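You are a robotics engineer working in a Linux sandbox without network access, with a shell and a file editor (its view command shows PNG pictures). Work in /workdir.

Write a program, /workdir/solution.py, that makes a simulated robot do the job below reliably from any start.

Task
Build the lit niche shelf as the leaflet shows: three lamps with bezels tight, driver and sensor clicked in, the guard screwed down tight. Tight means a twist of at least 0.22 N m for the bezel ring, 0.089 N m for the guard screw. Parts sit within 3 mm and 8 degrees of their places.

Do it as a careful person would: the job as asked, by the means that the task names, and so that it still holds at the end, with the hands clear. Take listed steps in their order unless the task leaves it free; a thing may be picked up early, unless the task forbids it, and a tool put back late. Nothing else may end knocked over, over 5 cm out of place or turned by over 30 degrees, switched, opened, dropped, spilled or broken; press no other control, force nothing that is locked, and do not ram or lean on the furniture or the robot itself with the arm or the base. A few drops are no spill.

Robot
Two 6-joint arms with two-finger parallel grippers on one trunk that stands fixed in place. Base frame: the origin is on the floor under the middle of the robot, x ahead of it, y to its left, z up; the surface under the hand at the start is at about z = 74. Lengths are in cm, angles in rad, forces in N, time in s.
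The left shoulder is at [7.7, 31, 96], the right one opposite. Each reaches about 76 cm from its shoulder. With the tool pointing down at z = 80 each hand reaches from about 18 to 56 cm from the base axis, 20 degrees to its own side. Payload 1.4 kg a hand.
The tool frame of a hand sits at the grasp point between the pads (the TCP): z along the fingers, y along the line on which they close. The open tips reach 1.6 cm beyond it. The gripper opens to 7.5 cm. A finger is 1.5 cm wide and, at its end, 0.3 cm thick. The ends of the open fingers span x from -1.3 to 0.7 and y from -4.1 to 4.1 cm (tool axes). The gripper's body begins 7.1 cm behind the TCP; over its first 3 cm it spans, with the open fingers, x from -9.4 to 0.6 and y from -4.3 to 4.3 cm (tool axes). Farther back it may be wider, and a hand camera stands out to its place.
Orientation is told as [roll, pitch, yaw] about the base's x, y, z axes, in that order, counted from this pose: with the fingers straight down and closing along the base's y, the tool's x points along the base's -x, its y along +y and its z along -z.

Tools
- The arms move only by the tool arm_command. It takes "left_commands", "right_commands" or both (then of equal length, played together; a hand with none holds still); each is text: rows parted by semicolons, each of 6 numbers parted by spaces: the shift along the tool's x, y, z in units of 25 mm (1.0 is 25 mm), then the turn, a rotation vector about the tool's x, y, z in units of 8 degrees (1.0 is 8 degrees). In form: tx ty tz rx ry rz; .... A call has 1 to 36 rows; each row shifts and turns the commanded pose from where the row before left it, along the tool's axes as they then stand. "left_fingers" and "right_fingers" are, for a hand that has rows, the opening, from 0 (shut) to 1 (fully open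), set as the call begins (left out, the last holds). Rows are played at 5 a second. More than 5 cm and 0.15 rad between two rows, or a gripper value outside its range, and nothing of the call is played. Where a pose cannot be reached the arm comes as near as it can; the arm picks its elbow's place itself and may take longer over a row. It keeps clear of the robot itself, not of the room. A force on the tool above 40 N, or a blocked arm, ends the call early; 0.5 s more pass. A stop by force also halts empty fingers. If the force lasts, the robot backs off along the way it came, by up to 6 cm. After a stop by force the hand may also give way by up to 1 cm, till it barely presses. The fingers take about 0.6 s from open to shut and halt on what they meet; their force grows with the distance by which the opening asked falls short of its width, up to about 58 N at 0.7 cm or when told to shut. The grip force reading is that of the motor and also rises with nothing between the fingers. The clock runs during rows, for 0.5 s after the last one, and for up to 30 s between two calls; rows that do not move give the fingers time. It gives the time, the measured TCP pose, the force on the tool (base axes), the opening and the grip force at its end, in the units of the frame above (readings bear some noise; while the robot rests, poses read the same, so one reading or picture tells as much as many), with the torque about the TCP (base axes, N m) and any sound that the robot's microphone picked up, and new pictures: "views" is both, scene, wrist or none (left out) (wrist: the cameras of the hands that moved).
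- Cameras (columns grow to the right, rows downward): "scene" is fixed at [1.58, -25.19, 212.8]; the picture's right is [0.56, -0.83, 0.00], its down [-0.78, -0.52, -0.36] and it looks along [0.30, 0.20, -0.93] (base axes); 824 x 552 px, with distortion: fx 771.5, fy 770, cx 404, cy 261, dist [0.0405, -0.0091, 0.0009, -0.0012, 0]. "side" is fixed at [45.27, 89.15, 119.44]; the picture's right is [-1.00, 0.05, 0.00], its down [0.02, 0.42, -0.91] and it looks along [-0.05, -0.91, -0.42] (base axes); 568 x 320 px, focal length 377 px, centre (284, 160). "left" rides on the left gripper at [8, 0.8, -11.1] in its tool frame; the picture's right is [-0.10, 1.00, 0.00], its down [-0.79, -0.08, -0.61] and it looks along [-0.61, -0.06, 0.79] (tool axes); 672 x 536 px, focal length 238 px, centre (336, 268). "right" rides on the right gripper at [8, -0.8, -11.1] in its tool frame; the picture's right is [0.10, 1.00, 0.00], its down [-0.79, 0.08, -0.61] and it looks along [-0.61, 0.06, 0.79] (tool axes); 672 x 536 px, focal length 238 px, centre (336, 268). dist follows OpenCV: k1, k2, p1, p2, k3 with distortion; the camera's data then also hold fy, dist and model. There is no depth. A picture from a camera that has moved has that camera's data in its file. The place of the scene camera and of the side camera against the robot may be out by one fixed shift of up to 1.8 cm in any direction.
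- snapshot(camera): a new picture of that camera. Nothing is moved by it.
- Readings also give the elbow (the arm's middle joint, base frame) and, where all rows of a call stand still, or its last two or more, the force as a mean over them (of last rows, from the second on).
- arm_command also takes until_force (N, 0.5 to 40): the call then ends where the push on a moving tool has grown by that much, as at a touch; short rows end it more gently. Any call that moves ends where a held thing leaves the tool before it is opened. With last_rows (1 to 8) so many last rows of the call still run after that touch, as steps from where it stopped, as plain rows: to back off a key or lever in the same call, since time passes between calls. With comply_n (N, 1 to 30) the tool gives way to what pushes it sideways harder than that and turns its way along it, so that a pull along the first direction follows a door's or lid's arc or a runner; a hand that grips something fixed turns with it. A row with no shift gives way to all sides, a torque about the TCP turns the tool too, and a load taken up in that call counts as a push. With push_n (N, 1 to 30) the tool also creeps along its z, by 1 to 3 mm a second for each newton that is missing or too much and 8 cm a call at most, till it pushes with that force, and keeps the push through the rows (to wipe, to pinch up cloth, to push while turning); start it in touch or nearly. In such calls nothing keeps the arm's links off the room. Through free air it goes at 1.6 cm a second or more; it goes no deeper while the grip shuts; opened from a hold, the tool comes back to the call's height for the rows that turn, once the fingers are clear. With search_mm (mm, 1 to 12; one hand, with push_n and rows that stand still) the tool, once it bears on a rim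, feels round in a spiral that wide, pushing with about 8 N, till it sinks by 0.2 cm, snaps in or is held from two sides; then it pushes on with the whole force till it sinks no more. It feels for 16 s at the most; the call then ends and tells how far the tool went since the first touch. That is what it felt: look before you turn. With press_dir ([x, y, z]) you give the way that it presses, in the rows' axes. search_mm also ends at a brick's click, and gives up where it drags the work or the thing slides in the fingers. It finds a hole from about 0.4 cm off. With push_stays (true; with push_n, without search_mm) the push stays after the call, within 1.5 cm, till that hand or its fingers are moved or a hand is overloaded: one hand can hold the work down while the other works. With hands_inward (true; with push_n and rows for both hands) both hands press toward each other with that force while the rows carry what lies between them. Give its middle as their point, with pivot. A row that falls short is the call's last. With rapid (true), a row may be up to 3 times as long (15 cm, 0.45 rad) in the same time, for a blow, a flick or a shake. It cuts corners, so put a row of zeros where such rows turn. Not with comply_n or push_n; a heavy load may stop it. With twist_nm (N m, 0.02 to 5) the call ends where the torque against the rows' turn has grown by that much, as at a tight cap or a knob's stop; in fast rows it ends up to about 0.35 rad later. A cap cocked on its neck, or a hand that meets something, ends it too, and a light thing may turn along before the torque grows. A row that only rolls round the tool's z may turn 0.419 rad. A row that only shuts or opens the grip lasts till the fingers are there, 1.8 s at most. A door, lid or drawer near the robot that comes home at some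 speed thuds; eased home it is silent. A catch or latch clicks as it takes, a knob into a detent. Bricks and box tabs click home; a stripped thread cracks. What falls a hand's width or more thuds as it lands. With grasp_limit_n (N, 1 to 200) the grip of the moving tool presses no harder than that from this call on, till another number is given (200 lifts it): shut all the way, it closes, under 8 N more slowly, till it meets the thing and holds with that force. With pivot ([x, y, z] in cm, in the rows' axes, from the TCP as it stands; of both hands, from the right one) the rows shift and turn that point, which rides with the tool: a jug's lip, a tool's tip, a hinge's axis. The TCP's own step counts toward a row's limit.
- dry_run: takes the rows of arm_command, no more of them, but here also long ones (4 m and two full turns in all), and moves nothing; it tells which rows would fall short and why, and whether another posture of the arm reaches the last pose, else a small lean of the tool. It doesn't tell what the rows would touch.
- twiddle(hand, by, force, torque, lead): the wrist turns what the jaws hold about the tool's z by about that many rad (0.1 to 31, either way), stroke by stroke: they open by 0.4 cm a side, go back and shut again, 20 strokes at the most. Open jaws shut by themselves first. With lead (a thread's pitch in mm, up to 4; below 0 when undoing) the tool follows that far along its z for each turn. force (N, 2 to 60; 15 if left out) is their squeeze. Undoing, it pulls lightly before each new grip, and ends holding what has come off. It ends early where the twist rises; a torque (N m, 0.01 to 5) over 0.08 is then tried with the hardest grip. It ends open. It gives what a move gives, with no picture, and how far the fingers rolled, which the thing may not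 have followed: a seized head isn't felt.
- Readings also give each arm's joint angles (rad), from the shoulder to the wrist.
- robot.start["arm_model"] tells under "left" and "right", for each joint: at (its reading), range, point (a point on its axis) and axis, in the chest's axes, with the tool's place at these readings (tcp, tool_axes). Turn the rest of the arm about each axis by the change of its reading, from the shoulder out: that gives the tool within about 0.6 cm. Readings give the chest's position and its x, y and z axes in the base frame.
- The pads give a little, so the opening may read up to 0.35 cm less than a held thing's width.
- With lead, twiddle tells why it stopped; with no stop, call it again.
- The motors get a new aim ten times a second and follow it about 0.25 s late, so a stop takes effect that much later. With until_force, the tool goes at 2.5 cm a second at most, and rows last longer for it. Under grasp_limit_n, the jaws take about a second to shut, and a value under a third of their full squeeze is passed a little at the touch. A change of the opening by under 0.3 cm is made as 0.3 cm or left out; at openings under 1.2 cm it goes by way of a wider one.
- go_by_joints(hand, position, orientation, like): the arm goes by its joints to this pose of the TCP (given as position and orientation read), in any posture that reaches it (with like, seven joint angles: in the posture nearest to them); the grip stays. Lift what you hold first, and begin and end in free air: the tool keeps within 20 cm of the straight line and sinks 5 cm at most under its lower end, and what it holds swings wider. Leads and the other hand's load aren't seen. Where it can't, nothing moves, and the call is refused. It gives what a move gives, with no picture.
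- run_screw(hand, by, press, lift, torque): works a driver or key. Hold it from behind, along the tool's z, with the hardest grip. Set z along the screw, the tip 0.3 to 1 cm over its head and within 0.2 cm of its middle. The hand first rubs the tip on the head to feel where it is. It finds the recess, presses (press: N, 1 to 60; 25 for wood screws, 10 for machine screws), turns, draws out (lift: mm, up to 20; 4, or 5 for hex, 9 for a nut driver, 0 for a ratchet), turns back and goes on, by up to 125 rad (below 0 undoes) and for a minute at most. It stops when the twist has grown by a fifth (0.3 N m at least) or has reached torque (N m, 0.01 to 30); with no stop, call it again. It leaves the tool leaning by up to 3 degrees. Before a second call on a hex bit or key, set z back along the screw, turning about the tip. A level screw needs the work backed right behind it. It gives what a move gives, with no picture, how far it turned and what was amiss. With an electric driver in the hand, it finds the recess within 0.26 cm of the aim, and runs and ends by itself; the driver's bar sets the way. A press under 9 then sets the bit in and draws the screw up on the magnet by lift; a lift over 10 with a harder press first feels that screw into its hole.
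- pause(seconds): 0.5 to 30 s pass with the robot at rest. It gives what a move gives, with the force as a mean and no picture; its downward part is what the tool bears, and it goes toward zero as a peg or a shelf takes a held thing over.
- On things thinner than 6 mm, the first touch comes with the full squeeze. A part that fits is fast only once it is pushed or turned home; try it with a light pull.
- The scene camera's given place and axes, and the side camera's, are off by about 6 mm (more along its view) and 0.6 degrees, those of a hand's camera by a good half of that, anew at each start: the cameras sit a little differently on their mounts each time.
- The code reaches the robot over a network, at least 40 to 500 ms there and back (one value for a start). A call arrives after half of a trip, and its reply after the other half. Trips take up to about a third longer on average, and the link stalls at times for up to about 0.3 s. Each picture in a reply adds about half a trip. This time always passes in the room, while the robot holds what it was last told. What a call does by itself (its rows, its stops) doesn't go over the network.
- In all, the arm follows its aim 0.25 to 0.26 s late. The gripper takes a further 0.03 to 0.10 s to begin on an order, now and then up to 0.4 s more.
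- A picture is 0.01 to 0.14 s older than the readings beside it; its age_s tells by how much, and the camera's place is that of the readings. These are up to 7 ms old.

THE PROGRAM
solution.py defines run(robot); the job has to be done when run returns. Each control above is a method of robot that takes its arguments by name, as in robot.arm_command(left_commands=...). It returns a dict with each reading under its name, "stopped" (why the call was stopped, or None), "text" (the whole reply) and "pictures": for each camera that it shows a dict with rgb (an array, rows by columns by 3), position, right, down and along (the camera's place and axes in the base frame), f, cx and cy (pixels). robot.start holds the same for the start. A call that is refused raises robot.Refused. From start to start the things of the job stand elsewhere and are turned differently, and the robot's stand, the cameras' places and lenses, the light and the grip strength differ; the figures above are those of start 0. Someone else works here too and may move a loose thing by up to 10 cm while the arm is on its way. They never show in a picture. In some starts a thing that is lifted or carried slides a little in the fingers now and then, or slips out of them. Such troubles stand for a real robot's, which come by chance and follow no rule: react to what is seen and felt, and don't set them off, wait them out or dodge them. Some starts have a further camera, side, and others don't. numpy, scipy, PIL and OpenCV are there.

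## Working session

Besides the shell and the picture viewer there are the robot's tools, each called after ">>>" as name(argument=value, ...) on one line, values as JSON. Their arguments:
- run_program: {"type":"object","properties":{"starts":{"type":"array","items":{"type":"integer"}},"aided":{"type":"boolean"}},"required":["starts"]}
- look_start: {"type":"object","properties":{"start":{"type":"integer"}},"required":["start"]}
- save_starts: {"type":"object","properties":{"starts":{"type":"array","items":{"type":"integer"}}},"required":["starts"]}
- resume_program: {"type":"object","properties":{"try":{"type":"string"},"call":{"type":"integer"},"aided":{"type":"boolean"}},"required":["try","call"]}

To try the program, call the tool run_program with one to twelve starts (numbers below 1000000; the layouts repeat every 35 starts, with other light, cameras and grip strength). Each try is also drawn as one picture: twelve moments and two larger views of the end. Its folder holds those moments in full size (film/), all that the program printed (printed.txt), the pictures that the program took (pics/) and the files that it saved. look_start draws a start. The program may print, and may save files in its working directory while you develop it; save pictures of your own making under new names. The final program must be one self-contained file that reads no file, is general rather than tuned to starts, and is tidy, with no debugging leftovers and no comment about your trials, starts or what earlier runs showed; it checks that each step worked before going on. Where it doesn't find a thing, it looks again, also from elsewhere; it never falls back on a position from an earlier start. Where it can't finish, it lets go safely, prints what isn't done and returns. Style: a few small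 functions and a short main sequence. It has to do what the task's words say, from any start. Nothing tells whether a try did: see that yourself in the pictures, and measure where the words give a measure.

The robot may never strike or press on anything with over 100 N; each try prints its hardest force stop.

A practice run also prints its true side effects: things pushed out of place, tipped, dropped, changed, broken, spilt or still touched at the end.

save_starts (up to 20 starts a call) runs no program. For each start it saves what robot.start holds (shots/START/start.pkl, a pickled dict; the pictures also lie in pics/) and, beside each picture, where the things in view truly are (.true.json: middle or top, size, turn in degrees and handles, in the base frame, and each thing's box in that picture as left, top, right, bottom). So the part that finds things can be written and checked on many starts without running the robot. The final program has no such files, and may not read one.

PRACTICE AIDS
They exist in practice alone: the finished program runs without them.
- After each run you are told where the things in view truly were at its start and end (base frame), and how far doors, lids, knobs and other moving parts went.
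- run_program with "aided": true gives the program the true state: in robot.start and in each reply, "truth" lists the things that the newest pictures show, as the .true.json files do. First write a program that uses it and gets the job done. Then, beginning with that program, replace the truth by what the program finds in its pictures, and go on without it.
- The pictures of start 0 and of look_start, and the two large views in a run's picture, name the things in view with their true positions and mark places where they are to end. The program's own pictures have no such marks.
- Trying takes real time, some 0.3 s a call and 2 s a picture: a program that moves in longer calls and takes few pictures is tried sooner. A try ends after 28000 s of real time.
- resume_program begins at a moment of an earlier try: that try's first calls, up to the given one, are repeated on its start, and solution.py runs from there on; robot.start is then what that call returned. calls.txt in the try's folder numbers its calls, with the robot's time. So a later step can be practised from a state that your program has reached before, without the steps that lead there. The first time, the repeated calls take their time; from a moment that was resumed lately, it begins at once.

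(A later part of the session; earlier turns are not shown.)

>>> run_program(starts=[1,4,6,8,9,12,16,17,24,25,29,33], aided=true)

```text
start 1: the program ran to its end; ended at 1130 s after 493 calls; force stops 0; side effects: none; picture: runs/047_start1/film.png
truly, at the start (base frame, cm): niche shelf middle [36.1, 4.7, 75.4], turned -86.0 degrees; lamp housing middle [21.6, 46.4, 76.3], turned -97.0 degrees; light module middle [37.2, 45.0, 76.2], turned -90.0 degrees; diffuser middle [51.9, 46.2, 75.2], turned -177.0 degrees; lamp housing middle [42.6, 26.8, 76.2], turned 95.0 degrees; light module middle [53.2, 36.5, 75.2], turned -42.0 degrees; diffuser middle [45.2, 36.0, 75.5], turned -90.0 degrees; lamp housing middle [27.5, 27.0, 76.2], turned -90.0 degrees; light module middle [34.8, 26.6, 76.1], turned -15.0 degrees; diffuser middle [62.3, 27.9, 74.6], turned 95.0 degrees; driver guard middle [41.1, -22.8, 75.5], turned -90.0 degrees; bezel ring middle [26.0, -17.0, 76.0], turned -90.0 degrees; bezel ring middle [50.6, -10.4, 75.6], turned 85.0 degrees; bezel ring middle [21.5, -39.2, 75.7], turned 128.0 degrees; plug-in driver middle [34.0, -20.8, 76.6], turned -90.0 degrees; touch sensor middle [24.3, -25.0, 76.0], turned -169.0 degrees
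truly, at the end (base frame, cm): niche shelf middle [32.0, 4.3, 75.4], turned -89.0 degrees; lamp housing middle [21.5, 46.4, 76.3], turned -97.0 degrees; light module middle [28.0, -5.4, 77.7], turned 91.0 degrees; diffuser middle [51.9, 46.2, 75.2], turned -177.0 degrees; lamp housing middle [28.6, -5.4, 76.7], turned -89.0 degrees; light module middle [53.2, 36.5, 75.2], turned -42.0 degrees; diffuser middle [45.2, 36.0, 75.5], turned -90.0 degrees; lamp housing middle [28.4, 4.1, 76.7], turned -88.0 degrees; light module middle [27.7, 4.1, 77.7], turned -89.0 degrees; diffuser middle [62.3, 27.9, 74.6], turned 95.0 degrees; driver guard middle [41.1, -22.8, 75.5], turned -90.0 degrees; bezel ring middle [26.0, -17.0, 76.0], turned -90.0 degrees; bezel ring middle [50.6, -10.4, 75.6], turned 85.0 degrees; bezel ring middle [21.5, -39.2, 75.7], turned 128.0 degrees; plug-in driver middle [34.0, -20.8, 76.6], turned -90.0 degrees; touch sensor middle [24.3, -25.0, 76.0], turned -169.0 degrees
Not done: seating a lamp housing, seating a light module, seating a diffuser, seating a diffuser, seating a diffuser, seating a bezel ring, fastening a bezel ring, seating a bezel ring, fastening a bezel ring, seating a bezel ring, fastening a bezel ring, seating a touch sensor, fastening a touch sensor, seating a plug-in driver, fastening a plug-in driver, seating a driver guard, seating a guard screw, seating a guard screw, fastening a guard screw, fastening a guard screw

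start 4: the program ran to its end; ended at 1159 s after 485 calls; force stops 0; side effects: none; picture: runs/047_start4/film.png
truly, at the start (base frame, cm): niche shelf middle [46.4, 7.1, 75.4], turned 13.0 degrees; lamp housing middle [38.3, 52.3, 76.2], turned -92.0 degrees; light module middle [47.1, 52.6, 76.2], turned -2.0 degrees; diffuser middle [58.6, 49.5, 75.5], turned 15.0 degrees; lamp housing middle [38.0, 43.3, 76.2], turned -91.0 degrees; light module middle [47.8, 43.0, 76.2], turned -91.0 degrees; diffuser middle [55.7, 40.6, 75.5], turned 98.0 degrees; lamp housing middle [37.8, 34.3, 76.2], turned -91.0 degrees; light module middle [47.6, 34.0, 76.2], turned -91.0 degrees; diffuser middle [60.4, 29.9, 75.2], turned -88.0 degrees; driver guard middle [52.3, -18.6, 75.5], turned -91.0 degrees; bezel ring middle [38.3, -12.3, 76.0], turned -156.0 degrees; bezel ring middle [37.2, -21.6, 76.0], turned -91.0 degrees; bezel ring middle [40.4, -35.0, 75.9], turned 64.0 degrees; plug-in driver middle [45.3, -16.5, 76.6], turned -91.0 degrees; touch sensor middle [42.7, -26.7, 76.0], turned 117.0 degrees
truly, at the end (base frame, cm): niche shelf middle [34.1, 11.5, 75.4], turned 91.0 degrees; lamp housing middle [37.5, 21.1, 76.7], turned 91.0 degrees; light module middle [47.1, 52.6, 76.2], turned -2.0 degrees; diffuser middle [58.6, 49.5, 75.5], turned 15.0 degrees; lamp housing middle [37.8, 1.9, 76.7], turned 91.0 degrees; light module middle [38.5, 2.0, 77.7], turned 91.0 degrees; diffuser middle [55.7, 40.6, 75.5], turned 98.0 degrees; lamp housing middle [37.8, 34.3, 76.2], turned -92.0 degrees; light module middle [38.2, 21.1, 77.7], turned -89.0 degrees; diffuser middle [60.4, 29.9, 75.1], turned -88.0 degrees; driver guard middle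 [52.3, -18.6, 75.5], turned -91.0 degrees; bezel ring middle [38.3, -12.3, 76.0], turned -156.0 degrees; bezel ring middle [37.2, -21.6, 76.0], turned -91.0 degrees; bezel ring middle [40.4, -35.0, 75.9], turned 64.0 degrees; plug-in driver middle [45.3, -16.5, 76.6], turned -91.0 degrees; touch sensor middle [42.7, -26.7, 76.0], turned 117.0 degrees
Not done: seating a lamp housing, seating a light module, seating a diffuser, seating a diffuser, seating a diffuser, seating a bezel ring, fastening a bezel ring, seating a bezel ring, fastening a bezel ring, seating a bezel ring, fastening a bezel ring, seating a touch sensor, fastening a touch sensor, seating a plug-in driver, fastening a plug-in driver, seating a driver guard, seating a guard screw, seating a guard screw, fastening a guard screw, fastening a guard screw

start 6: the program ran to its end; ended at 1803 s after 706 calls; force stops 2, the hardest at 40 N; side effects: niche led0 is still touched; picture: runs/047_start6/film.png
truly, at the start (base frame, cm): niche shelf middle [52.9, 12.1, 75.4], turned 2.0 degrees; lamp housing middle [41.6, 49.6, 76.2], turned -86.0 degrees; light module middle [50.2, 54.3, 75.5], turned 112.0 degrees; diffuser middle [59.3, 50.7, 75.5], turned -86.0 degrees; lamp housing middle [42.2, 40.6, 76.2], turned -86.0 degrees; light module middle [54.4, 41.4, 76.1], turned 57.0 degrees; diffuser middle [62.8, 41.9, 75.5], turned -23.0 degrees; lamp housing middle [42.8, 31.6, 76.2], turned -86.0 degrees; light module middle [56.0, 32.3, 76.1], turned -114.0 degrees; diffuser middle [62.8, 33.4, 75.5], turned -87.0 degrees; driver guard middle [56.1, -17.8, 75.5], turned -90.0 degrees; bezel ring middle [41.0, -12.0, 76.0], turned -90.0 degrees; bezel ring middle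 [41.0, -21.0, 76.0], turned -90.0 degrees; bezel ring middle [41.6, -32.8, 76.0], turned 109.0 degrees; plug-in driver middle [48.7, -18.7, 76.6], turned -92.0 degrees; touch sensor middle [49.5, -28.5, 76.1], turned -90.0 degrees
truly, at the end (base frame, cm): niche shelf middle [37.8, 9.5, 75.4], turned 89.0 degrees; lamp housing middle [41.4, 9.4, 76.7], turned 89.0 degrees; light module middle [38.7, 56.8, 78.1], turned 90.0 degrees; diffuser middle [59.3, 50.7, 75.5], turned -86.0 degrees; lamp housing middle [42.2, 40.5, 76.2], turned -86.0 degrees; light module middle [37.6, 64.2, 72.5], turned -165.0 degrees; diffuser middle [62.8, 41.9, 75.5], turned -23.0 degrees; lamp housing middle [42.8, 31.6, 76.2], turned -86.0 degrees; light module middle [42.1, 9.3, 77.7], turned -91.0 degrees; diffuser middle [62.8, 33.4, 75.5], turned -87.0 degrees; driver guard middle [56.1, -17.8, 75.5], turned -90.0 degrees; bezel ring middle [41.0, -12.0, 76.0], turned -90.0 degrees; bezel ring middle [41.0, -21.0, 76.0], turned -90.0 degrees; bezel ring middle [41.6, -32.8, 76.0], turned 109.0 degrees; plug-in driver middle [48.7, -18.7, 76.6], turned -92.0 degrees; touch sensor middle [49.5, -28.5, 76.1], turned -90.0 degrees
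EXC

start 8: the program ran to its end; ended at 1203 s after 454 calls; force stops 0; side effects: none; picture: runs/047_start8/film.png
truly, at the start (base frame, cm): niche shelf middle [45.8, -0.8, 75.4], turned -89.0 degrees; lamp housing middle [32.0, 44.4, 76.1], turned -117.0 degrees; light module middle [47.8, 44.1, 75.8], turned -171.0 degrees; diffuser middle [55.2, 40.0, 75.5], turned -90.0 degrees; lamp housing middle [37.5, 31.0, 76.2], turned -90.0 degrees; light module middle [56.5, 33.3, 76.1], turned 100.0 degrees; diffuser middle [53.7, 24.6, 75.5], turned -103.0 degrees; lamp housing middle [37.5, 22.0, 76.2], turned -90.0 degrees; light module middle [59.3, 14.2, 75.2], turned -146.0 degrees; diffuser middle [67.7, 21.9, 74.6], turned 164.0 degrees; driver guard middle [51.1, -33.8, 75.5], turned 97.0 degrees; bezel ring middle [60.3, -15.3, 75.1], turned 116.0 degrees; bezel ring middle [36.0, -31.0, 76.0], turned -90.0 degrees; bezel ring middle [34.0, -44.2, 75.9], turned -29.0 degrees; plug-in driver middle [44.0, -25.8, 76.6], turned -90.0 degrees; touch sensor middle [33.1, -37.1, 76.0], turned -36.0 degrees
truly, at the end (base frame, cm): niche shelf middle [34.0, 0.1, 75.4], turned -89.0 degrees; lamp housing middle [32.0, 44.4, 76.1], turned -117.0 degrees; light module middle [47.8, 44.1, 75.8], turned -171.0 degrees; diffuser middle [55.2, 40.0, 75.5], turned -90.0 degrees; lamp housing middle [30.3, 9.6, 76.7], turned -89.0 degrees; light module middle [29.6, 9.6, 77.7], turned -89.0 degrees; diffuser middle [53.7, 24.6, 75.5], turned -103.0 degrees; lamp housing middle [30.5, -9.5, 76.7], turned -90.0 degrees; light module middle [29.9, -9.6, 78.3], turned 140.0 degrees; diffuser middle [67.7, 21.9, 74.6], turned 164.0 degrees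; driver guard middle [51.1, -33.8, 75.5], turned 97.0 degrees; bezel ring middle [60.3, -15.3, 75.1], turned 116.0 degrees; bezel ring middle [36.0, -31.0, 76.0], turned -90.0 degrees; bezel ring middle [34.0, -44.2, 75.9], turned -29.0 degrees; plug-in driver middle [44.0, -25.8, 76.6], turned -90.0 degrees; touch sensor middle [33.1, -37.1, 76.0], turned -36.0 degrees
Not done: seating a lamp housing, seating a lamp housing, seating a light module, seating a light module, seating a diffuser, seating a diffuser, seating a diffuser, seating a bezel ring, fastening a bezel ring, seating a bezel ring, fastening a bezel ring, seating a bezel ring, fastening a bezel ring, seating a touch sensor, fastening a touch sensor, seating a plug-in driver, fastening a plug-in driver, seating a driver guard, seating a guard screw, seating a guard screw, fastening a guard screw, fastening a guard screw

start 9: the program ran to its end; ended at 1251 s after 479 calls; force stops 1, the hardest at 40 N; side effects: none; picture: runs/047_start9/film.png
truly, at the start (base frame, cm): niche shelf middle [49.2, 6.3, 75.4], turned -5.0 degrees; lamp housing middle [37.7, 50.9, 76.2], turned -90.0 degrees; light module middle [47.5, 50.8, 76.2], turned -90.0 degrees; diffuser middle [60.2, 50.6, 75.5], turned 119.0 degrees; lamp housing middle [37.7, 41.9, 76.2], turned -90.0 degrees; light module middle [47.3, 43.9, 76.2], turned 81.0 degrees; diffuser middle [58.8, 41.0, 75.5], turned -18.0 degrees; lamp housing middle [37.6, 32.9, 76.2], turned -90.0 degrees; light module middle [62.4, 24.9, 75.2], turned 14.0 degrees; diffuser middle [55.4, 32.8, 75.5], turned -90.0 degrees; driver guard middle [50.3, -22.2, 75.5], turned -82.0 degrees; bezel ring middle [36.0, -12.0, 76.0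], turned -90.0 degrees; bezel ring middle [37.0, -20.0, 76.0], turned -66.0 degrees; bezel ring middle [33.6, -33.8, 75.8], turned -143.0 degrees; plug-in driver middle [44.0, -15.8, 76.6], turned -90.0 degrees; touch sensor middle [41.8, -32.4, 76.0], turned -95.0 degrees
truly, at the end (base frame, cm): niche shelf middle [34.1, 10.7, 75.4], turned 91.0 degrees; lamp housing middle [38.0, 1.3, 76.7], turned 92.0 degrees; light module middle [38.1, 20.4, 77.7], turned -88.0 degrees; diffuser middle [60.2, 50.6, 75.5], turned 119.0 degrees; lamp housing middle [37.4, 20.4, 76.7], turned 92.0 degrees; light module middle [38.6, 1.3, 77.7], turned -88.0 degrees; diffuser middle [58.8, 41.0, 75.5], turned -18.0 degrees; lamp housing middle [37.6, 32.9, 76.2], turned -90.0 degrees; light module middle [60.1, 12.6, 75.2], turned -143.0 degrees; diffuser middle [55.4, 32.8, 75.5], turned -90.0 degrees; driver guard middle [50.3, -22.2, 75.5], turned -82.0 degrees; bezel ring middle [36.0, -12.0, 76.0], turned -90.0 degrees; bezel ring middle [37.0, -20.0, 76.0], turned -66.0 degrees; bezel ring middle [33.6, -33.8, 75.8], turned -143.0 degrees; plug-in driver middle [44.0, -15.8, 76.6], turned -90.0 degrees; touch sensor middle [41.8, -32.4, 76.0], turned -95.0 degrees
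Not done: seating a lamp housing, seating a light module, seating a diffuser, seating a diffuser, seating a diffuser, seating a bezel ring, fastening a bezel ring, seating a bezel ring, fastening a bezel ring, seating a bezel ring, fastening a bezel ring, seating a touch sensor, fastening a touch sensor, seating a plug-in driver, fastening a plug-in driver, seating a driver guard, seating a guard screw, seating a guard screw, fastening a guard screw, fastening a guard screw

start 12: the program ran to its end; ended at 1803 s after 739 calls; force stops 0; side effects: none; picture: runs/047_start12/film.png
truly, at the start (base frame, cm): niche shelf middle [50.9, 11.3, 75.4], turned 152.0 degrees; lamp housing middle [42.5, 50.0, 76.2], turned -90.0 degrees; light module middle [54.3, 50.0, 76.1], turned -98.0 degrees; diffuser middle [72.4, 41.3, 74.6], turned 176.0 degrees; lamp housing middle [42.5, 41.0, 76.2], turned -90.0 degrees; light module middle [50.2, 37.4, 76.1], turned 180.0 degrees; diffuser middle [59.7, 38.5, 75.5], turned -1.0 degrees; lamp housing middle [42.5, 32.0, 76.2], turned -90.0 degrees; light module middle [52.2, 32.0, 76.2], turned -90.0 degrees; diffuser middle [66.8, 30.6, 75.2], turned 166.0 degrees; driver guard middle [55.8, -16.8, 75.5], turned -92.0 degrees; bezel ring middle [40.9, -10.4, 76.0], turned -92.0 degrees; bezel ring middle [40.6, -19.4, 76.0], turned -92.0 degrees; bezel ring middle [42.8, -27.5, 76.0], turned 8.0 degrees; plug-in driver middle [48.8, -14.5, 76.6], turned -92.0 degrees; touch sensor middle [50.0, -33.4, 75.1], turned 35.0 degrees
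truly, at the end (base frame, cm): niche shelf middle [38.2, 10.4, 75.4], turned 89.0 degrees; lamp housing middle [41.8, 10.3, 76.7], turned 89.0 degrees; light module middle [54.3, 50.0, 76.1], turned -98.0 degrees; diffuser middle [72.4, 41.3, 74.6], turned 176.0 degrees; lamp housing middle [42.5, 41.0, 76.2], turned -90.0 degrees; light module middle [42.5, 10.4, 77.7], turned 90.0 degrees; diffuser middle [59.7, 38.5, 75.5], turned -1.0 degrees; lamp housing middle [42.5, 32.0, 76.2], turned -90.0 degrees; light module middle [41.2, 57.5, 75.2], turned -60.0 degrees; diffuser middle [66.8, 30.6, 75.2], turned 166.0 degrees; driver guard middle [55.8, -16.8, 75.5], turned -92.0 degrees; bezel ring middle [40.9, -10.4, 76.0], turned -92.0 degrees; bezel ring middle [40.6, -19.4, 76.0], turned -92.0 degrees; bezel ring middle [42.8, -27.5, 76.0], turned 8.0 degrees; plug-in driver middle [48.8, -14.5, 76.6], turned -92.0 degrees; touch sensor middle [50.0, -33.4, 75.1], turned 35.0 degrees
EXC

start 16: the program ran to its end; ended at 1803 s after 668 calls; force stops 1, the hardest at 40 N; side effects: niche led0 is still touched; picture: runs/047_start16/film.png
truly, at the start (base frame, cm): niche shelf middle [33.7, 4.5, 75.4], turned -88.0 degrees; lamp housing middle [27.3, 47.6, 76.2], turned -90.0 degrees; light module middle [38.0, 45.5, 76.1], turned 177.0 degrees; diffuser middle [52.2, 43.3, 75.1], turned -137.0 degrees; lamp housing middle [27.3, 38.7, 76.2], turned -90.0 degrees; light module middle [37.1, 38.7, 76.2], turned -90.0 degrees; diffuser middle [45.1, 38.7, 75.5], turned -90.0 degrees; lamp housing middle [27.4, 29.7, 76.2], turned -90.0 degrees; light module middle [37.1, 29.7, 76.2], turned -90.0 degrees; diffuser middle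 [49.3, 26.3, 75.2], turned -125.0 degrees; driver guard middle [41.2, -25.5, 75.5], turned -89.0 degrees; bezel ring middle [26.0, -17.0, 76.0], turned -90.0 degrees; bezel ring middle [26.0, -26.0, 76.0], turned -90.0 degrees; bezel ring middle [27.9, -34.4, 76.0], turned -167.0 degrees; plug-in driver middle [34.0, -20.8, 76.6], turned -90.0 degrees; touch sensor middle [41.3, -37.6, 76.0], turned -137.0 degrees
truly, at the end (base frame, cm): niche shelf middle [32.3, 6.0, 75.4], turned -89.0 degrees; lamp housing middle [27.3, 47.7, 76.2], turned -90.0 degrees; light module middle [28.3, 5.9, 80.1], turned 91.0 degrees; diffuser middle [52.3, 43.3, 75.1], turned -137.0 degrees; lamp housing middle [27.3, 38.7, 76.2], turned -90.0 degrees; light module middle [37.1, 38.7, 76.2], turned -90.0 degrees; diffuser middle [45.1, 38.7, 75.5], turned -90.0 degrees; lamp housing middle [28.7, 5.9, 76.7], turned -88.0 degrees; light module middle [28.1, 5.9, 77.7], turned -88.0 degrees; diffuser middle [49.3, 26.3, 75.2], turned -125.0 degrees; driver guard middle [41.2, -25.5, 75.5], turned -89.0 degrees; bezel ring middle [26.0, -17.0, 76.0], turned -90.0 degrees; bezel ring middle [26.0, -26.0, 76.0], turned -90.0 degrees; bezel ring middle [27.9, -34.4, 76.0], turned -167.0 degrees; plug-in driver middle [34.0, -20.8, 76.6], turned -90.0 degrees; touch sensor middle [41.3, -37.6, 76.0], turned -137.0 degrees
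EXC

start 17: the program ran to its end; ended at 1201 s after 548 calls; force stops 0; side effects: none; picture: runs/047_start17/film.png
truly, at the start (base frame, cm): niche shelf middle [53.5, 4.7, 75.4], turned 42.0 degrees; lamp housing middle [30.2, 43.9, 75.8], turned 95.0 degrees; light module middle [53.4, 49.4, 75.5], turned -57.0 degrees; diffuser middle [71.7, 35.9, 74.6], turned 145.0 degrees; lamp housing middle [37.5, 36.0, 76.2], turned -90.0 degrees; light module middle [47.7, 37.7, 76.2], turned 68.0 degrees; diffuser middle [55.2, 36.0, 75.5], turned -90.0 degrees; lamp housing middle [37.5, 27.0, 76.2], turned -90.0 degrees; light module middle [45.0, 28.7, 76.1], turned 83.0 degrees; diffuser middle [59.1, 26.8, 75.5], turned -152.0 degrees; driver guard middle [51.1, -22.8, 75.5], turned -90.0 degrees; bezel ring middle [36.0, -17.0, 76.0], turned -90.0 degrees; bezel ring middle [36.8, -24.4, 76.0], turned -94.0 degrees; bezel ring middle [37.5, -39.2, 76.0], turned -36.0 degrees; plug-in driver middle [44.0, -20.8, 76.6], turned -90.0 degrees; touch sensor middle [49.1, -43.2, 75.1], turned -146.0 degrees
truly, at the end (base frame, cm): niche shelf middle [34.0, 4.7, 75.4], turned 90.0 degrees; lamp housing middle [30.1, 43.9, 75.8], turned 95.0 degrees; light module middle [38.2, 4.6, 77.7], turned -90.0 degrees; diffuser middle [71.7, 35.9, 74.6], turned 145.0 degrees; lamp housing middle [37.5, -4.9, 76.7], turned 90.0 degrees; light module middle [38.2, -4.9, 77.7], turned 89.0 degrees; diffuser middle [55.2, 36.0, 75.5], turned -90.0 degrees; lamp housing middle [37.6, 4.6, 76.7], turned 89.0 degrees; light module middle [51.4, 28.3, 77.0], turned 44.0 degrees; diffuser middle [59.1, 26.8, 75.5], turned -152.0 degrees; driver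 guard middle [51.1, -22.8, 75.5], turned -90.0 degrees; bezel ring middle [36.0, -17.0, 76.0], turned -90.0 degrees; bezel ring middle [36.8, -24.4, 76.0], turned -94.0 degrees; bezel ring middle [37.5, -39.2, 76.0], turned -36.0 degrees; plug-in driver middle [44.0, -20.8, 76.6], turned -90.0 degrees; touch sensor middle [49.1, -43.2, 75.1], turned -146.0 degrees
Not done: seating a lamp housing, seating a light module, seating a diffuser, seating a diffuser, seating a diffuser, seating a bezel ring, fastening a bezel ring, seating a bezel ring, fastening a bezel ring, seating a bezel ring, fastening a bezel ring, seating a touch sensor, fastening a touch sensor, seating a plug-in driver, fastening a plug-in driver, seating a driver guard, seating a guard screw, seating a guard screw, fastening a guard screw, fastening a guard screw

start 24: the program ran to its end; ended at 1801 s after 711 calls; force stops 0; side effects: niche led2 is still touched; picture: runs/047_start24/film.png
truly, at the start (base frame, cm): niche shelf middle [54.1, 13.1, 75.4], turned 165.0 degrees; lamp housing middle [42.5, 50.0, 76.2], turned -90.0 degrees; light module middle [54.0, 55.3, 75.3], turned 89.0 degrees; diffuser middle [76.1, 46.8, 74.6], turned 143.0 degrees; lamp housing middle [42.5, 41.0, 76.2], turned -90.0 degrees; light module middle [58.7, 29.9, 76.1], turned -169.0 degrees; diffuser middle [58.0, 39.7, 75.5], turned -33.0 degrees; lamp housing middle [42.5, 32.0, 76.2], turned -90.0 degrees; light module middle [52.2, 32.0, 76.2], turned -90.0 degrees; diffuser middle [71.2, 37.9, 74.6], turned -89.0 degrees; driver guard middle [65.6, -4.1, 74.6], turned -179.0 degrees; bezel ring middle [49.8, -4.4, 75.1], turned 35.0 degrees; bezel ring middle [41.0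, -21.0, 76.0], turned -90.0 degrees; bezel ring middle [42.5, -28.6, 76.0], turned 13.0 degrees; plug-in driver middle [49.0, -15.8, 76.6], turned -90.0 degrees; touch sensor middle [48.6, -31.4, 76.0], turned 159.0 degrees
truly, at the end (base frame, cm): niche shelf middle [38.0, 10.5, 75.4], turned 89.0 degrees; lamp housing middle [41.6, 10.4, 76.7], turned 89.0 degrees; light module middle [54.0, 55.3, 75.3], turned 89.0 degrees; diffuser middle [76.1, 46.8, 74.6], turned 143.0 degrees; lamp housing middle [42.5, 41.0, 76.2], turned -90.0 degrees; light module middle [42.2, 10.4, 77.7], turned -91.0 degrees; diffuser middle [58.0, 39.7, 75.5], turned -33.0 degrees; lamp housing middle [42.5, 32.0, 76.2], turned -90.0 degrees; light module middle [41.0, 58.7, 75.2], turned -150.0 degrees; diffuser middle [71.2, 37.9, 74.6], turned -89.0 degrees; driver guard middle [65.6, -4.1, 74.6], turned -179.0 degrees; bezel ring middle [35.2, -39.8, 75.1], turned 34.0 degrees; bezel ring middle [41.0, -21.0, 76.0], turned -90.0 degrees; bezel ring middle [42.5, -28.6, 76.0], turned 13.0 degrees; plug-in driver middle [49.0, -15.8, 76.6], turned -90.0 degrees; touch sensor middle [48.6, -31.4, 76.0], turned 159.0 degrees
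EXC

start 25: the program ran to its end; ended at 1801 s after 644 calls; force stops 0; side effects: niche led1 is still touched; picture: runs/047_start25/film.png
truly, at the start (base frame, cm): niche shelf middle [48.2, 1.5, 75.4], turned -90.0 degrees; lamp housing middle [37.5, 40.0, 76.2], turned -90.0 degrees; light module middle [48.9, 37.2, 76.1], turned -96.0 degrees; diffuser middle [66.6, 31.1, 74.6], turned -103.0 degrees; lamp housing middle [37.5, 31.0, 76.2], turned -90.0 degrees; light module middle [47.2, 29.2, 76.2], turned 66.0 degrees; diffuser middle [55.2, 31.0, 75.5], turned -90.0 degrees; lamp housing middle [37.5, 22.0, 76.2], turned -90.0 degrees; light module middle [47.2, 22.0, 76.2], turned -90.0 degrees; diffuser middle [60.9, 23.0, 75.4], turned 172.0 degrees; driver guard middle [51.1, -27.8, 75.5], turned -90.0 degrees; bezel ring middle [37.1, -20.4, 76.0], turned -170.0 degrees; bezel ring middle [36.0, -31.0, 76.0], turned -90.0 degrees; bezel ring middle [46.0, -44.5, 75.9], turned 160.0 degrees; plug-in driver middle [44.0, -25.8, 76.6], turned -90.0 degrees; touch sensor middle [45.4, -35.6, 76.0], turned 87.0 degrees
truly, at the end (base frame, cm): niche shelf middle [33.8, 0.4, 75.4], turned -89.0 degrees; lamp housing middle [30.3, -9.2, 76.7], turned -90.0 degrees; light module middle [48.9, 37.2, 76.1], turned -96.0 degrees; diffuser middle [66.6, 31.1, 74.6], turned -103.0 degrees; lamp housing middle [37.5, 31.0, 76.2], turned -90.0 degrees; light module middle [42.5, 49.2, 76.6], turned -31.0 degrees; diffuser middle [54.5, 37.3, 75.5], turned -90.0 degrees; lamp housing middle [37.5, 22.0, 76.2], turned -90.0 degrees; light module middle [29.7, -9.3, 77.7], turned -90.0 degrees; diffuser middle [60.9, 23.0, 75.4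], turned 172.0 degrees; driver guard middle [51.1, -27.8, 75.5], turned -90.0 degrees; bezel ring middle [37.1, -20.4, 76.0], turned -170.0 degrees; bezel ring middle [36.0, -31.0, 76.0], turned -90.0 degrees; bezel ring middle [46.0, -44.5, 75.9], turned 160.0 degrees; plug-in driver middle [44.0, -25.8, 76.6], turned -90.0 degrees; touch sensor middle [45.4, -35.6, 76.0], turned 87.0 degrees
EXC

start 29: the program ran to its end; ended at 1107 s after 548 calls; force stops 0; side effects: none; picture: runs/047_start29/film.png
truly, at the start (base frame, cm): niche shelf middle [46.4, 9.4, 75.4], turned -4.0 degrees; lamp housing middle [31.8, 49.1, 76.2], turned -85.0 degrees; light module middle [41.0, 55.7, 75.2], turned -30.0 degrees; diffuser middle [49.2, 48.1, 75.5], turned 124.0 degrees; lamp housing middle [32.6, 40.2, 76.2], turned -85.0 degrees; light module middle [47.5, 40.1, 76.1], turned -99.0 degrees; diffuser middle [56.2, 39.8, 75.4], turned -120.0 degrees; lamp housing middle [34.3, 25.6, 75.8], turned -59.0 degrees; light module middle [45.8, 32.1, 76.1], turned -127.0 degrees; diffuser middle [55.1, 31.1, 75.5], turned -31.0 degrees; driver guard middle [47.7, -16.8, 75.5], turned -94.0 degrees; bezel ring middle [33.1, -9.9, 76.0], turned -94.0 degrees; bezel ring middle [32.4, -18.9, 76.0], turned -94.0 degrees; bezel ring middle [47.5, -31.9, 76.0], turned 164.0 degrees; plug-in driver middle [40.8, -14.3, 76.6], turned -94.0 degrees; touch sensor middle [28.0, -24.5, 76.0], turned 74.0 degrees
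truly, at the end (base frame, cm): niche shelf middle [31.9, 11.3, 75.4], turned 90.0 degrees; lamp housing middle [35.5, 11.2, 76.7], turned 89.0 degrees; light module middle [41.0, 55.7, 75.2], turned -30.0 degrees; diffuser middle [49.2, 48.1, 75.5], turned 124.0 degrees; lamp housing middle [35.5, 1.7, 76.7], turned 90.0 degrees; light module middle [36.1, 11.2, 77.7], turned 90.0 degrees; diffuser middle [56.2, 39.8, 75.4], turned -120.0 degrees; lamp housing middle [34.1, 59.9, 75.3], turned 32.0 degrees; light module middle [36.1, 1.8, 77.7], turned -90.0 degrees; diffuser middle [55.1, 31.1, 75.5], turned -31.0 degrees; driver guard middle [47.7, -16.8, 75.5], turned -94.0 degrees; bezel ring middle [33.1, -9.9, 76.0], turned -94.0 degrees; bezel ring middle [32.4, -18.9, 76.0], turned -94.0 degrees; bezel ring middle [47.5, -31.9, 76.0], turned 164.0 degrees; plug-in driver middle [40.8, -14.3, 76.6], turned -94.0 degrees; touch sensor middle [28.0, -24.5, 76.0], turned 74.0 degrees
Not done: seating a lamp housing, seating a light module, seating a diffuser, seating a diffuser, seating a diffuser, seating a bezel ring, fastening a bezel ring, seating a bezel ring, fastening a bezel ring, seating a bezel ring, fastening a bezel ring, seating a touch sensor, fastening a touch sensor, seating a plug-in driver, fastening a plug-in driver, seating a driver guard, seating a guard screw, seating a guard screw, fastening a guard screw, fastening a guard screw

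start 33: the program ran to its end; ended at 1801 s after 661 calls; force stops 1, the hardest at 40 N; side effects: niche led1 is still touched; picture: runs/047_start33/film.png
truly, at the start (base frame, cm): niche shelf middle [47.8, -2.7, 75.4], turned 15.0 degrees; lamp housing middle [42.5, 40.0, 76.2], turned -90.0 degrees; light module middle [52.2, 40.0, 76.2], turned -90.0 degrees; diffuser middle [74.3, 40.8, 74.6], turned 47.0 degrees; lamp housing middle [42.5, 31.0, 76.2], turned -90.0 degrees; light module middle [52.2, 31.0, 76.2], turned -90.0 degrees; diffuser middle [65.8, 29.7, 75.4], turned 145.0 degrees; lamp housing middle [42.5, 22.0, 76.2], turned -90.0 degrees; light module middle [65.8, 13.5, 75.2], turned -168.0 degrees; diffuser middle [60.2, 22.0, 75.5], turned -90.0 degrees; driver guard middle [56.1, -27.8, 75.5], turned -90.0 degrees; bezel ring middle [41.0, -22.0, 76.0], turned -90.0 degrees; bezel ring middle [41.0, -31.0, 76.0], turned -90.0 degrees; bezel ring middle [43.7, -44.7, 75.8], turned -94.0 degrees; plug-in driver middle [48.8, -30.0, 76.6], turned -82.0 degrees; touch sensor middle [53.5, -44.8, 75.1], turned 110.0 degrees
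truly, at the end (base frame, cm): niche shelf middle [37.8, 0.1, 75.4], turned 91.0 degrees; lamp housing middle [42.5, 40.0, 76.2], turned -90.0 degrees; light module middle [52.2, 40.0, 76.2], turned -90.0 degrees; diffuser middle [74.3, 40.8, 74.6], turned 47.0 degrees; lamp housing middle [42.5, 31.0, 76.2], turned -90.0 degrees; light module middle [41.7, 0.2, 84.3], turned -90.0 degrees; diffuser middle [65.8, 29.7, 75.4], turned 145.0 degrees; lamp housing middle [41.4, 0.1, 76.7], turned 91.0 degrees; light module middle [42.0, 0.0, 77.7], turned 88.0 degrees; diffuser middle [60.2, 22.0, 75.5], turned -90.0 degrees; driver guard middle [56.1, -27.8, 75.5], turned -90.0 degrees; bezel ring middle [41.0, -22.0, 76.0], turned -90.0 degrees; bezel ring middle [41.0, -31.0, 76.0], turned -90.0 degrees; bezel ring middle [43.7, -44.7, 75.8], turned -94.0 degrees; plug-in driver middle [48.8, -30.0, 76.6], turned -82.0 degrees; touch sensor middle [53.5, -44.8, 75.1], turned 110.0 degrees
EXC
```

```bash
cd /workdir && ls && ls -t runs tries 2>/dev/null | head -40 && cat s.sh o.sh && wc -l src/*
```

```text
b.sh
base0.py
body.pkl
build.py
cal1.py
cal2.py
crop.py
data.py
debug.py
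dev.py
e1.py
e2.py
e3.py
e4.py
e5.py
e6.py
e7.py
ed.py
edge0.py
fing.py
fing2.py
kin.pkl
kin0.py
kv.py
lag.py
layouts.pkl
mk.py
mock.py
mont.py
o.sh
pics
pv.py
release.py
rp.py
runs
s.sh
scr.sh
shelfscrews.pkl
shots
solution.py
src
src_036
src_039
src_040
src_041
src_042
src_042b
src_043
src_046
src_old
start0
stiff.py
sv.py
t1.py
t10.py
t100.py
t101.py
t102.py
t103.py
t104.py
t105.py
t106.py
t107.py
t108.py
t11.py
t110.py
t111.py
t112.py
t12.py
t13.py
t14.py
t15.py
t16.py
t17.py
t18.py
t19.py
t2.py
t20.py
t21.py
t22.py
t23.py
t24.py
t25.py
t26.py
t27.py
t28.py
t29.py
t3.py
t30.py
t31.py
t32.py
t33.py
t34.py
t35.py
t36.py
t37.py
t38.py
t39.py
t4.py
t40.py
t41.py
t42.py
t43.py
t44.py
t45.py
t46.py
t47.py
t48.py
t49.py
t5.py
t50.py
t51.py
t52.py
t53.py
t54.py
t55.py
t56.py
t57.py
t58.py
t59.py
t6.py
t60.py
t61.py
t62.py
t63.py
t64.py
t65.py
t66.py
t67.py
t68.py
t69.py
t7.py
t70.py
t71.py
t72.py
t73.py
t74.py
t75.py
t76.py
t77.py
t78.py
t79.py
t8.py
t80.py
t81.py
t82.py
t83.py
t84.py
t85.py
t86.py
t87.py
t88.py
t89.py
t9.py
t90.py
t91.py
t92.py
t93.py
t94.py
t95.py
t96.py
t97.py
t98.py
t99.py
taps.sh
truth.py
v
vis0.py
x1.py
x10.py
x11.py
x12.py
x13.py
x14.py
x2.py
x3.py
x4.py
x5.py
x6.py
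x7.py
x8.py
x9.py
x9base.py
xcommon.py
y0.py
y1.py
y2.py
y3.py
y4.py
y5.py
y6.py
y7.py
runs:
047_start6
047_start16
047_start33
047_start24
047_start25
047_start12
047_start8
047_start9
047_start17
047_start29
047_start4
047_start1
sol_047.py
046_start10
046_start26
046_start32
046_start21
046_start12
046_start3
046_start18
046_start30
046_start25
046_start27
046_start2
046_start23
sol_046.py
045_start1
044_start0
sol_043.py
043_start20
043_start0
043_start31
043_start34
043_start19
043_start7
043_start13
043_start22
043_start5
043_start15
#!/bin/bash
# s.sh runprefix [exclude regex] [width]: summary of stages and troubles
for d in $(ls -d /workdir/runs/$1* | sort -t t -k3 -n); do echo -n "-${d##*start}- "; grep -h '##\|TROUBLE\|Error\|  !' $d/out.txt | grep -v "${2:-heard: snap\|torque grew\|stops so far}" | sed 's/  */ /g; s/the commanded pose is now the measured one//; s/stopped in row [0-9]* ([a-z]* hand)://; s/hand out of reach, approached as far as the arm can/REACH/' | cut -c1-${3:-130} | awk '/ OK /{printf "%s:%s ", $3, $5; n=1; next} {if(n)print ""; n=0; print} END{if(n)print ""}' | sed 's/## //g'; done
#!/bin/bash
# o.sh run_start from to [exclude regex]: print out.txt of runs/<run>_start<n>, e.g. o.sh 036_1 48 200
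d=/workdir/runs/${1%_*}_start${1#*_}; awk -v n=${2:-0} -v m=${3:-99999} '(($1+0>=n)&&($1+0<=m))||(m==99999 && !($1~/^[0-9]+$/))' $d/out.txt | grep -v "${4:-learn\|shelf 1.2\|stops so far}" | sed 's/  */ /g; s/\[ /[/g; s/ \]/]/g' | cut -c1-${5:-170}
   192 src/a_geom.py
   182 src/b_vision.py
   232 src/c_models.py
   254 src/d_arm.py
   150 src/e_scene.py
   195 src/f_rig.py
   258 src/g_parts.py
   153 src/h_plan.py
   573 src/i_skills.py
   217 src/j_main.py
  2406 total
```

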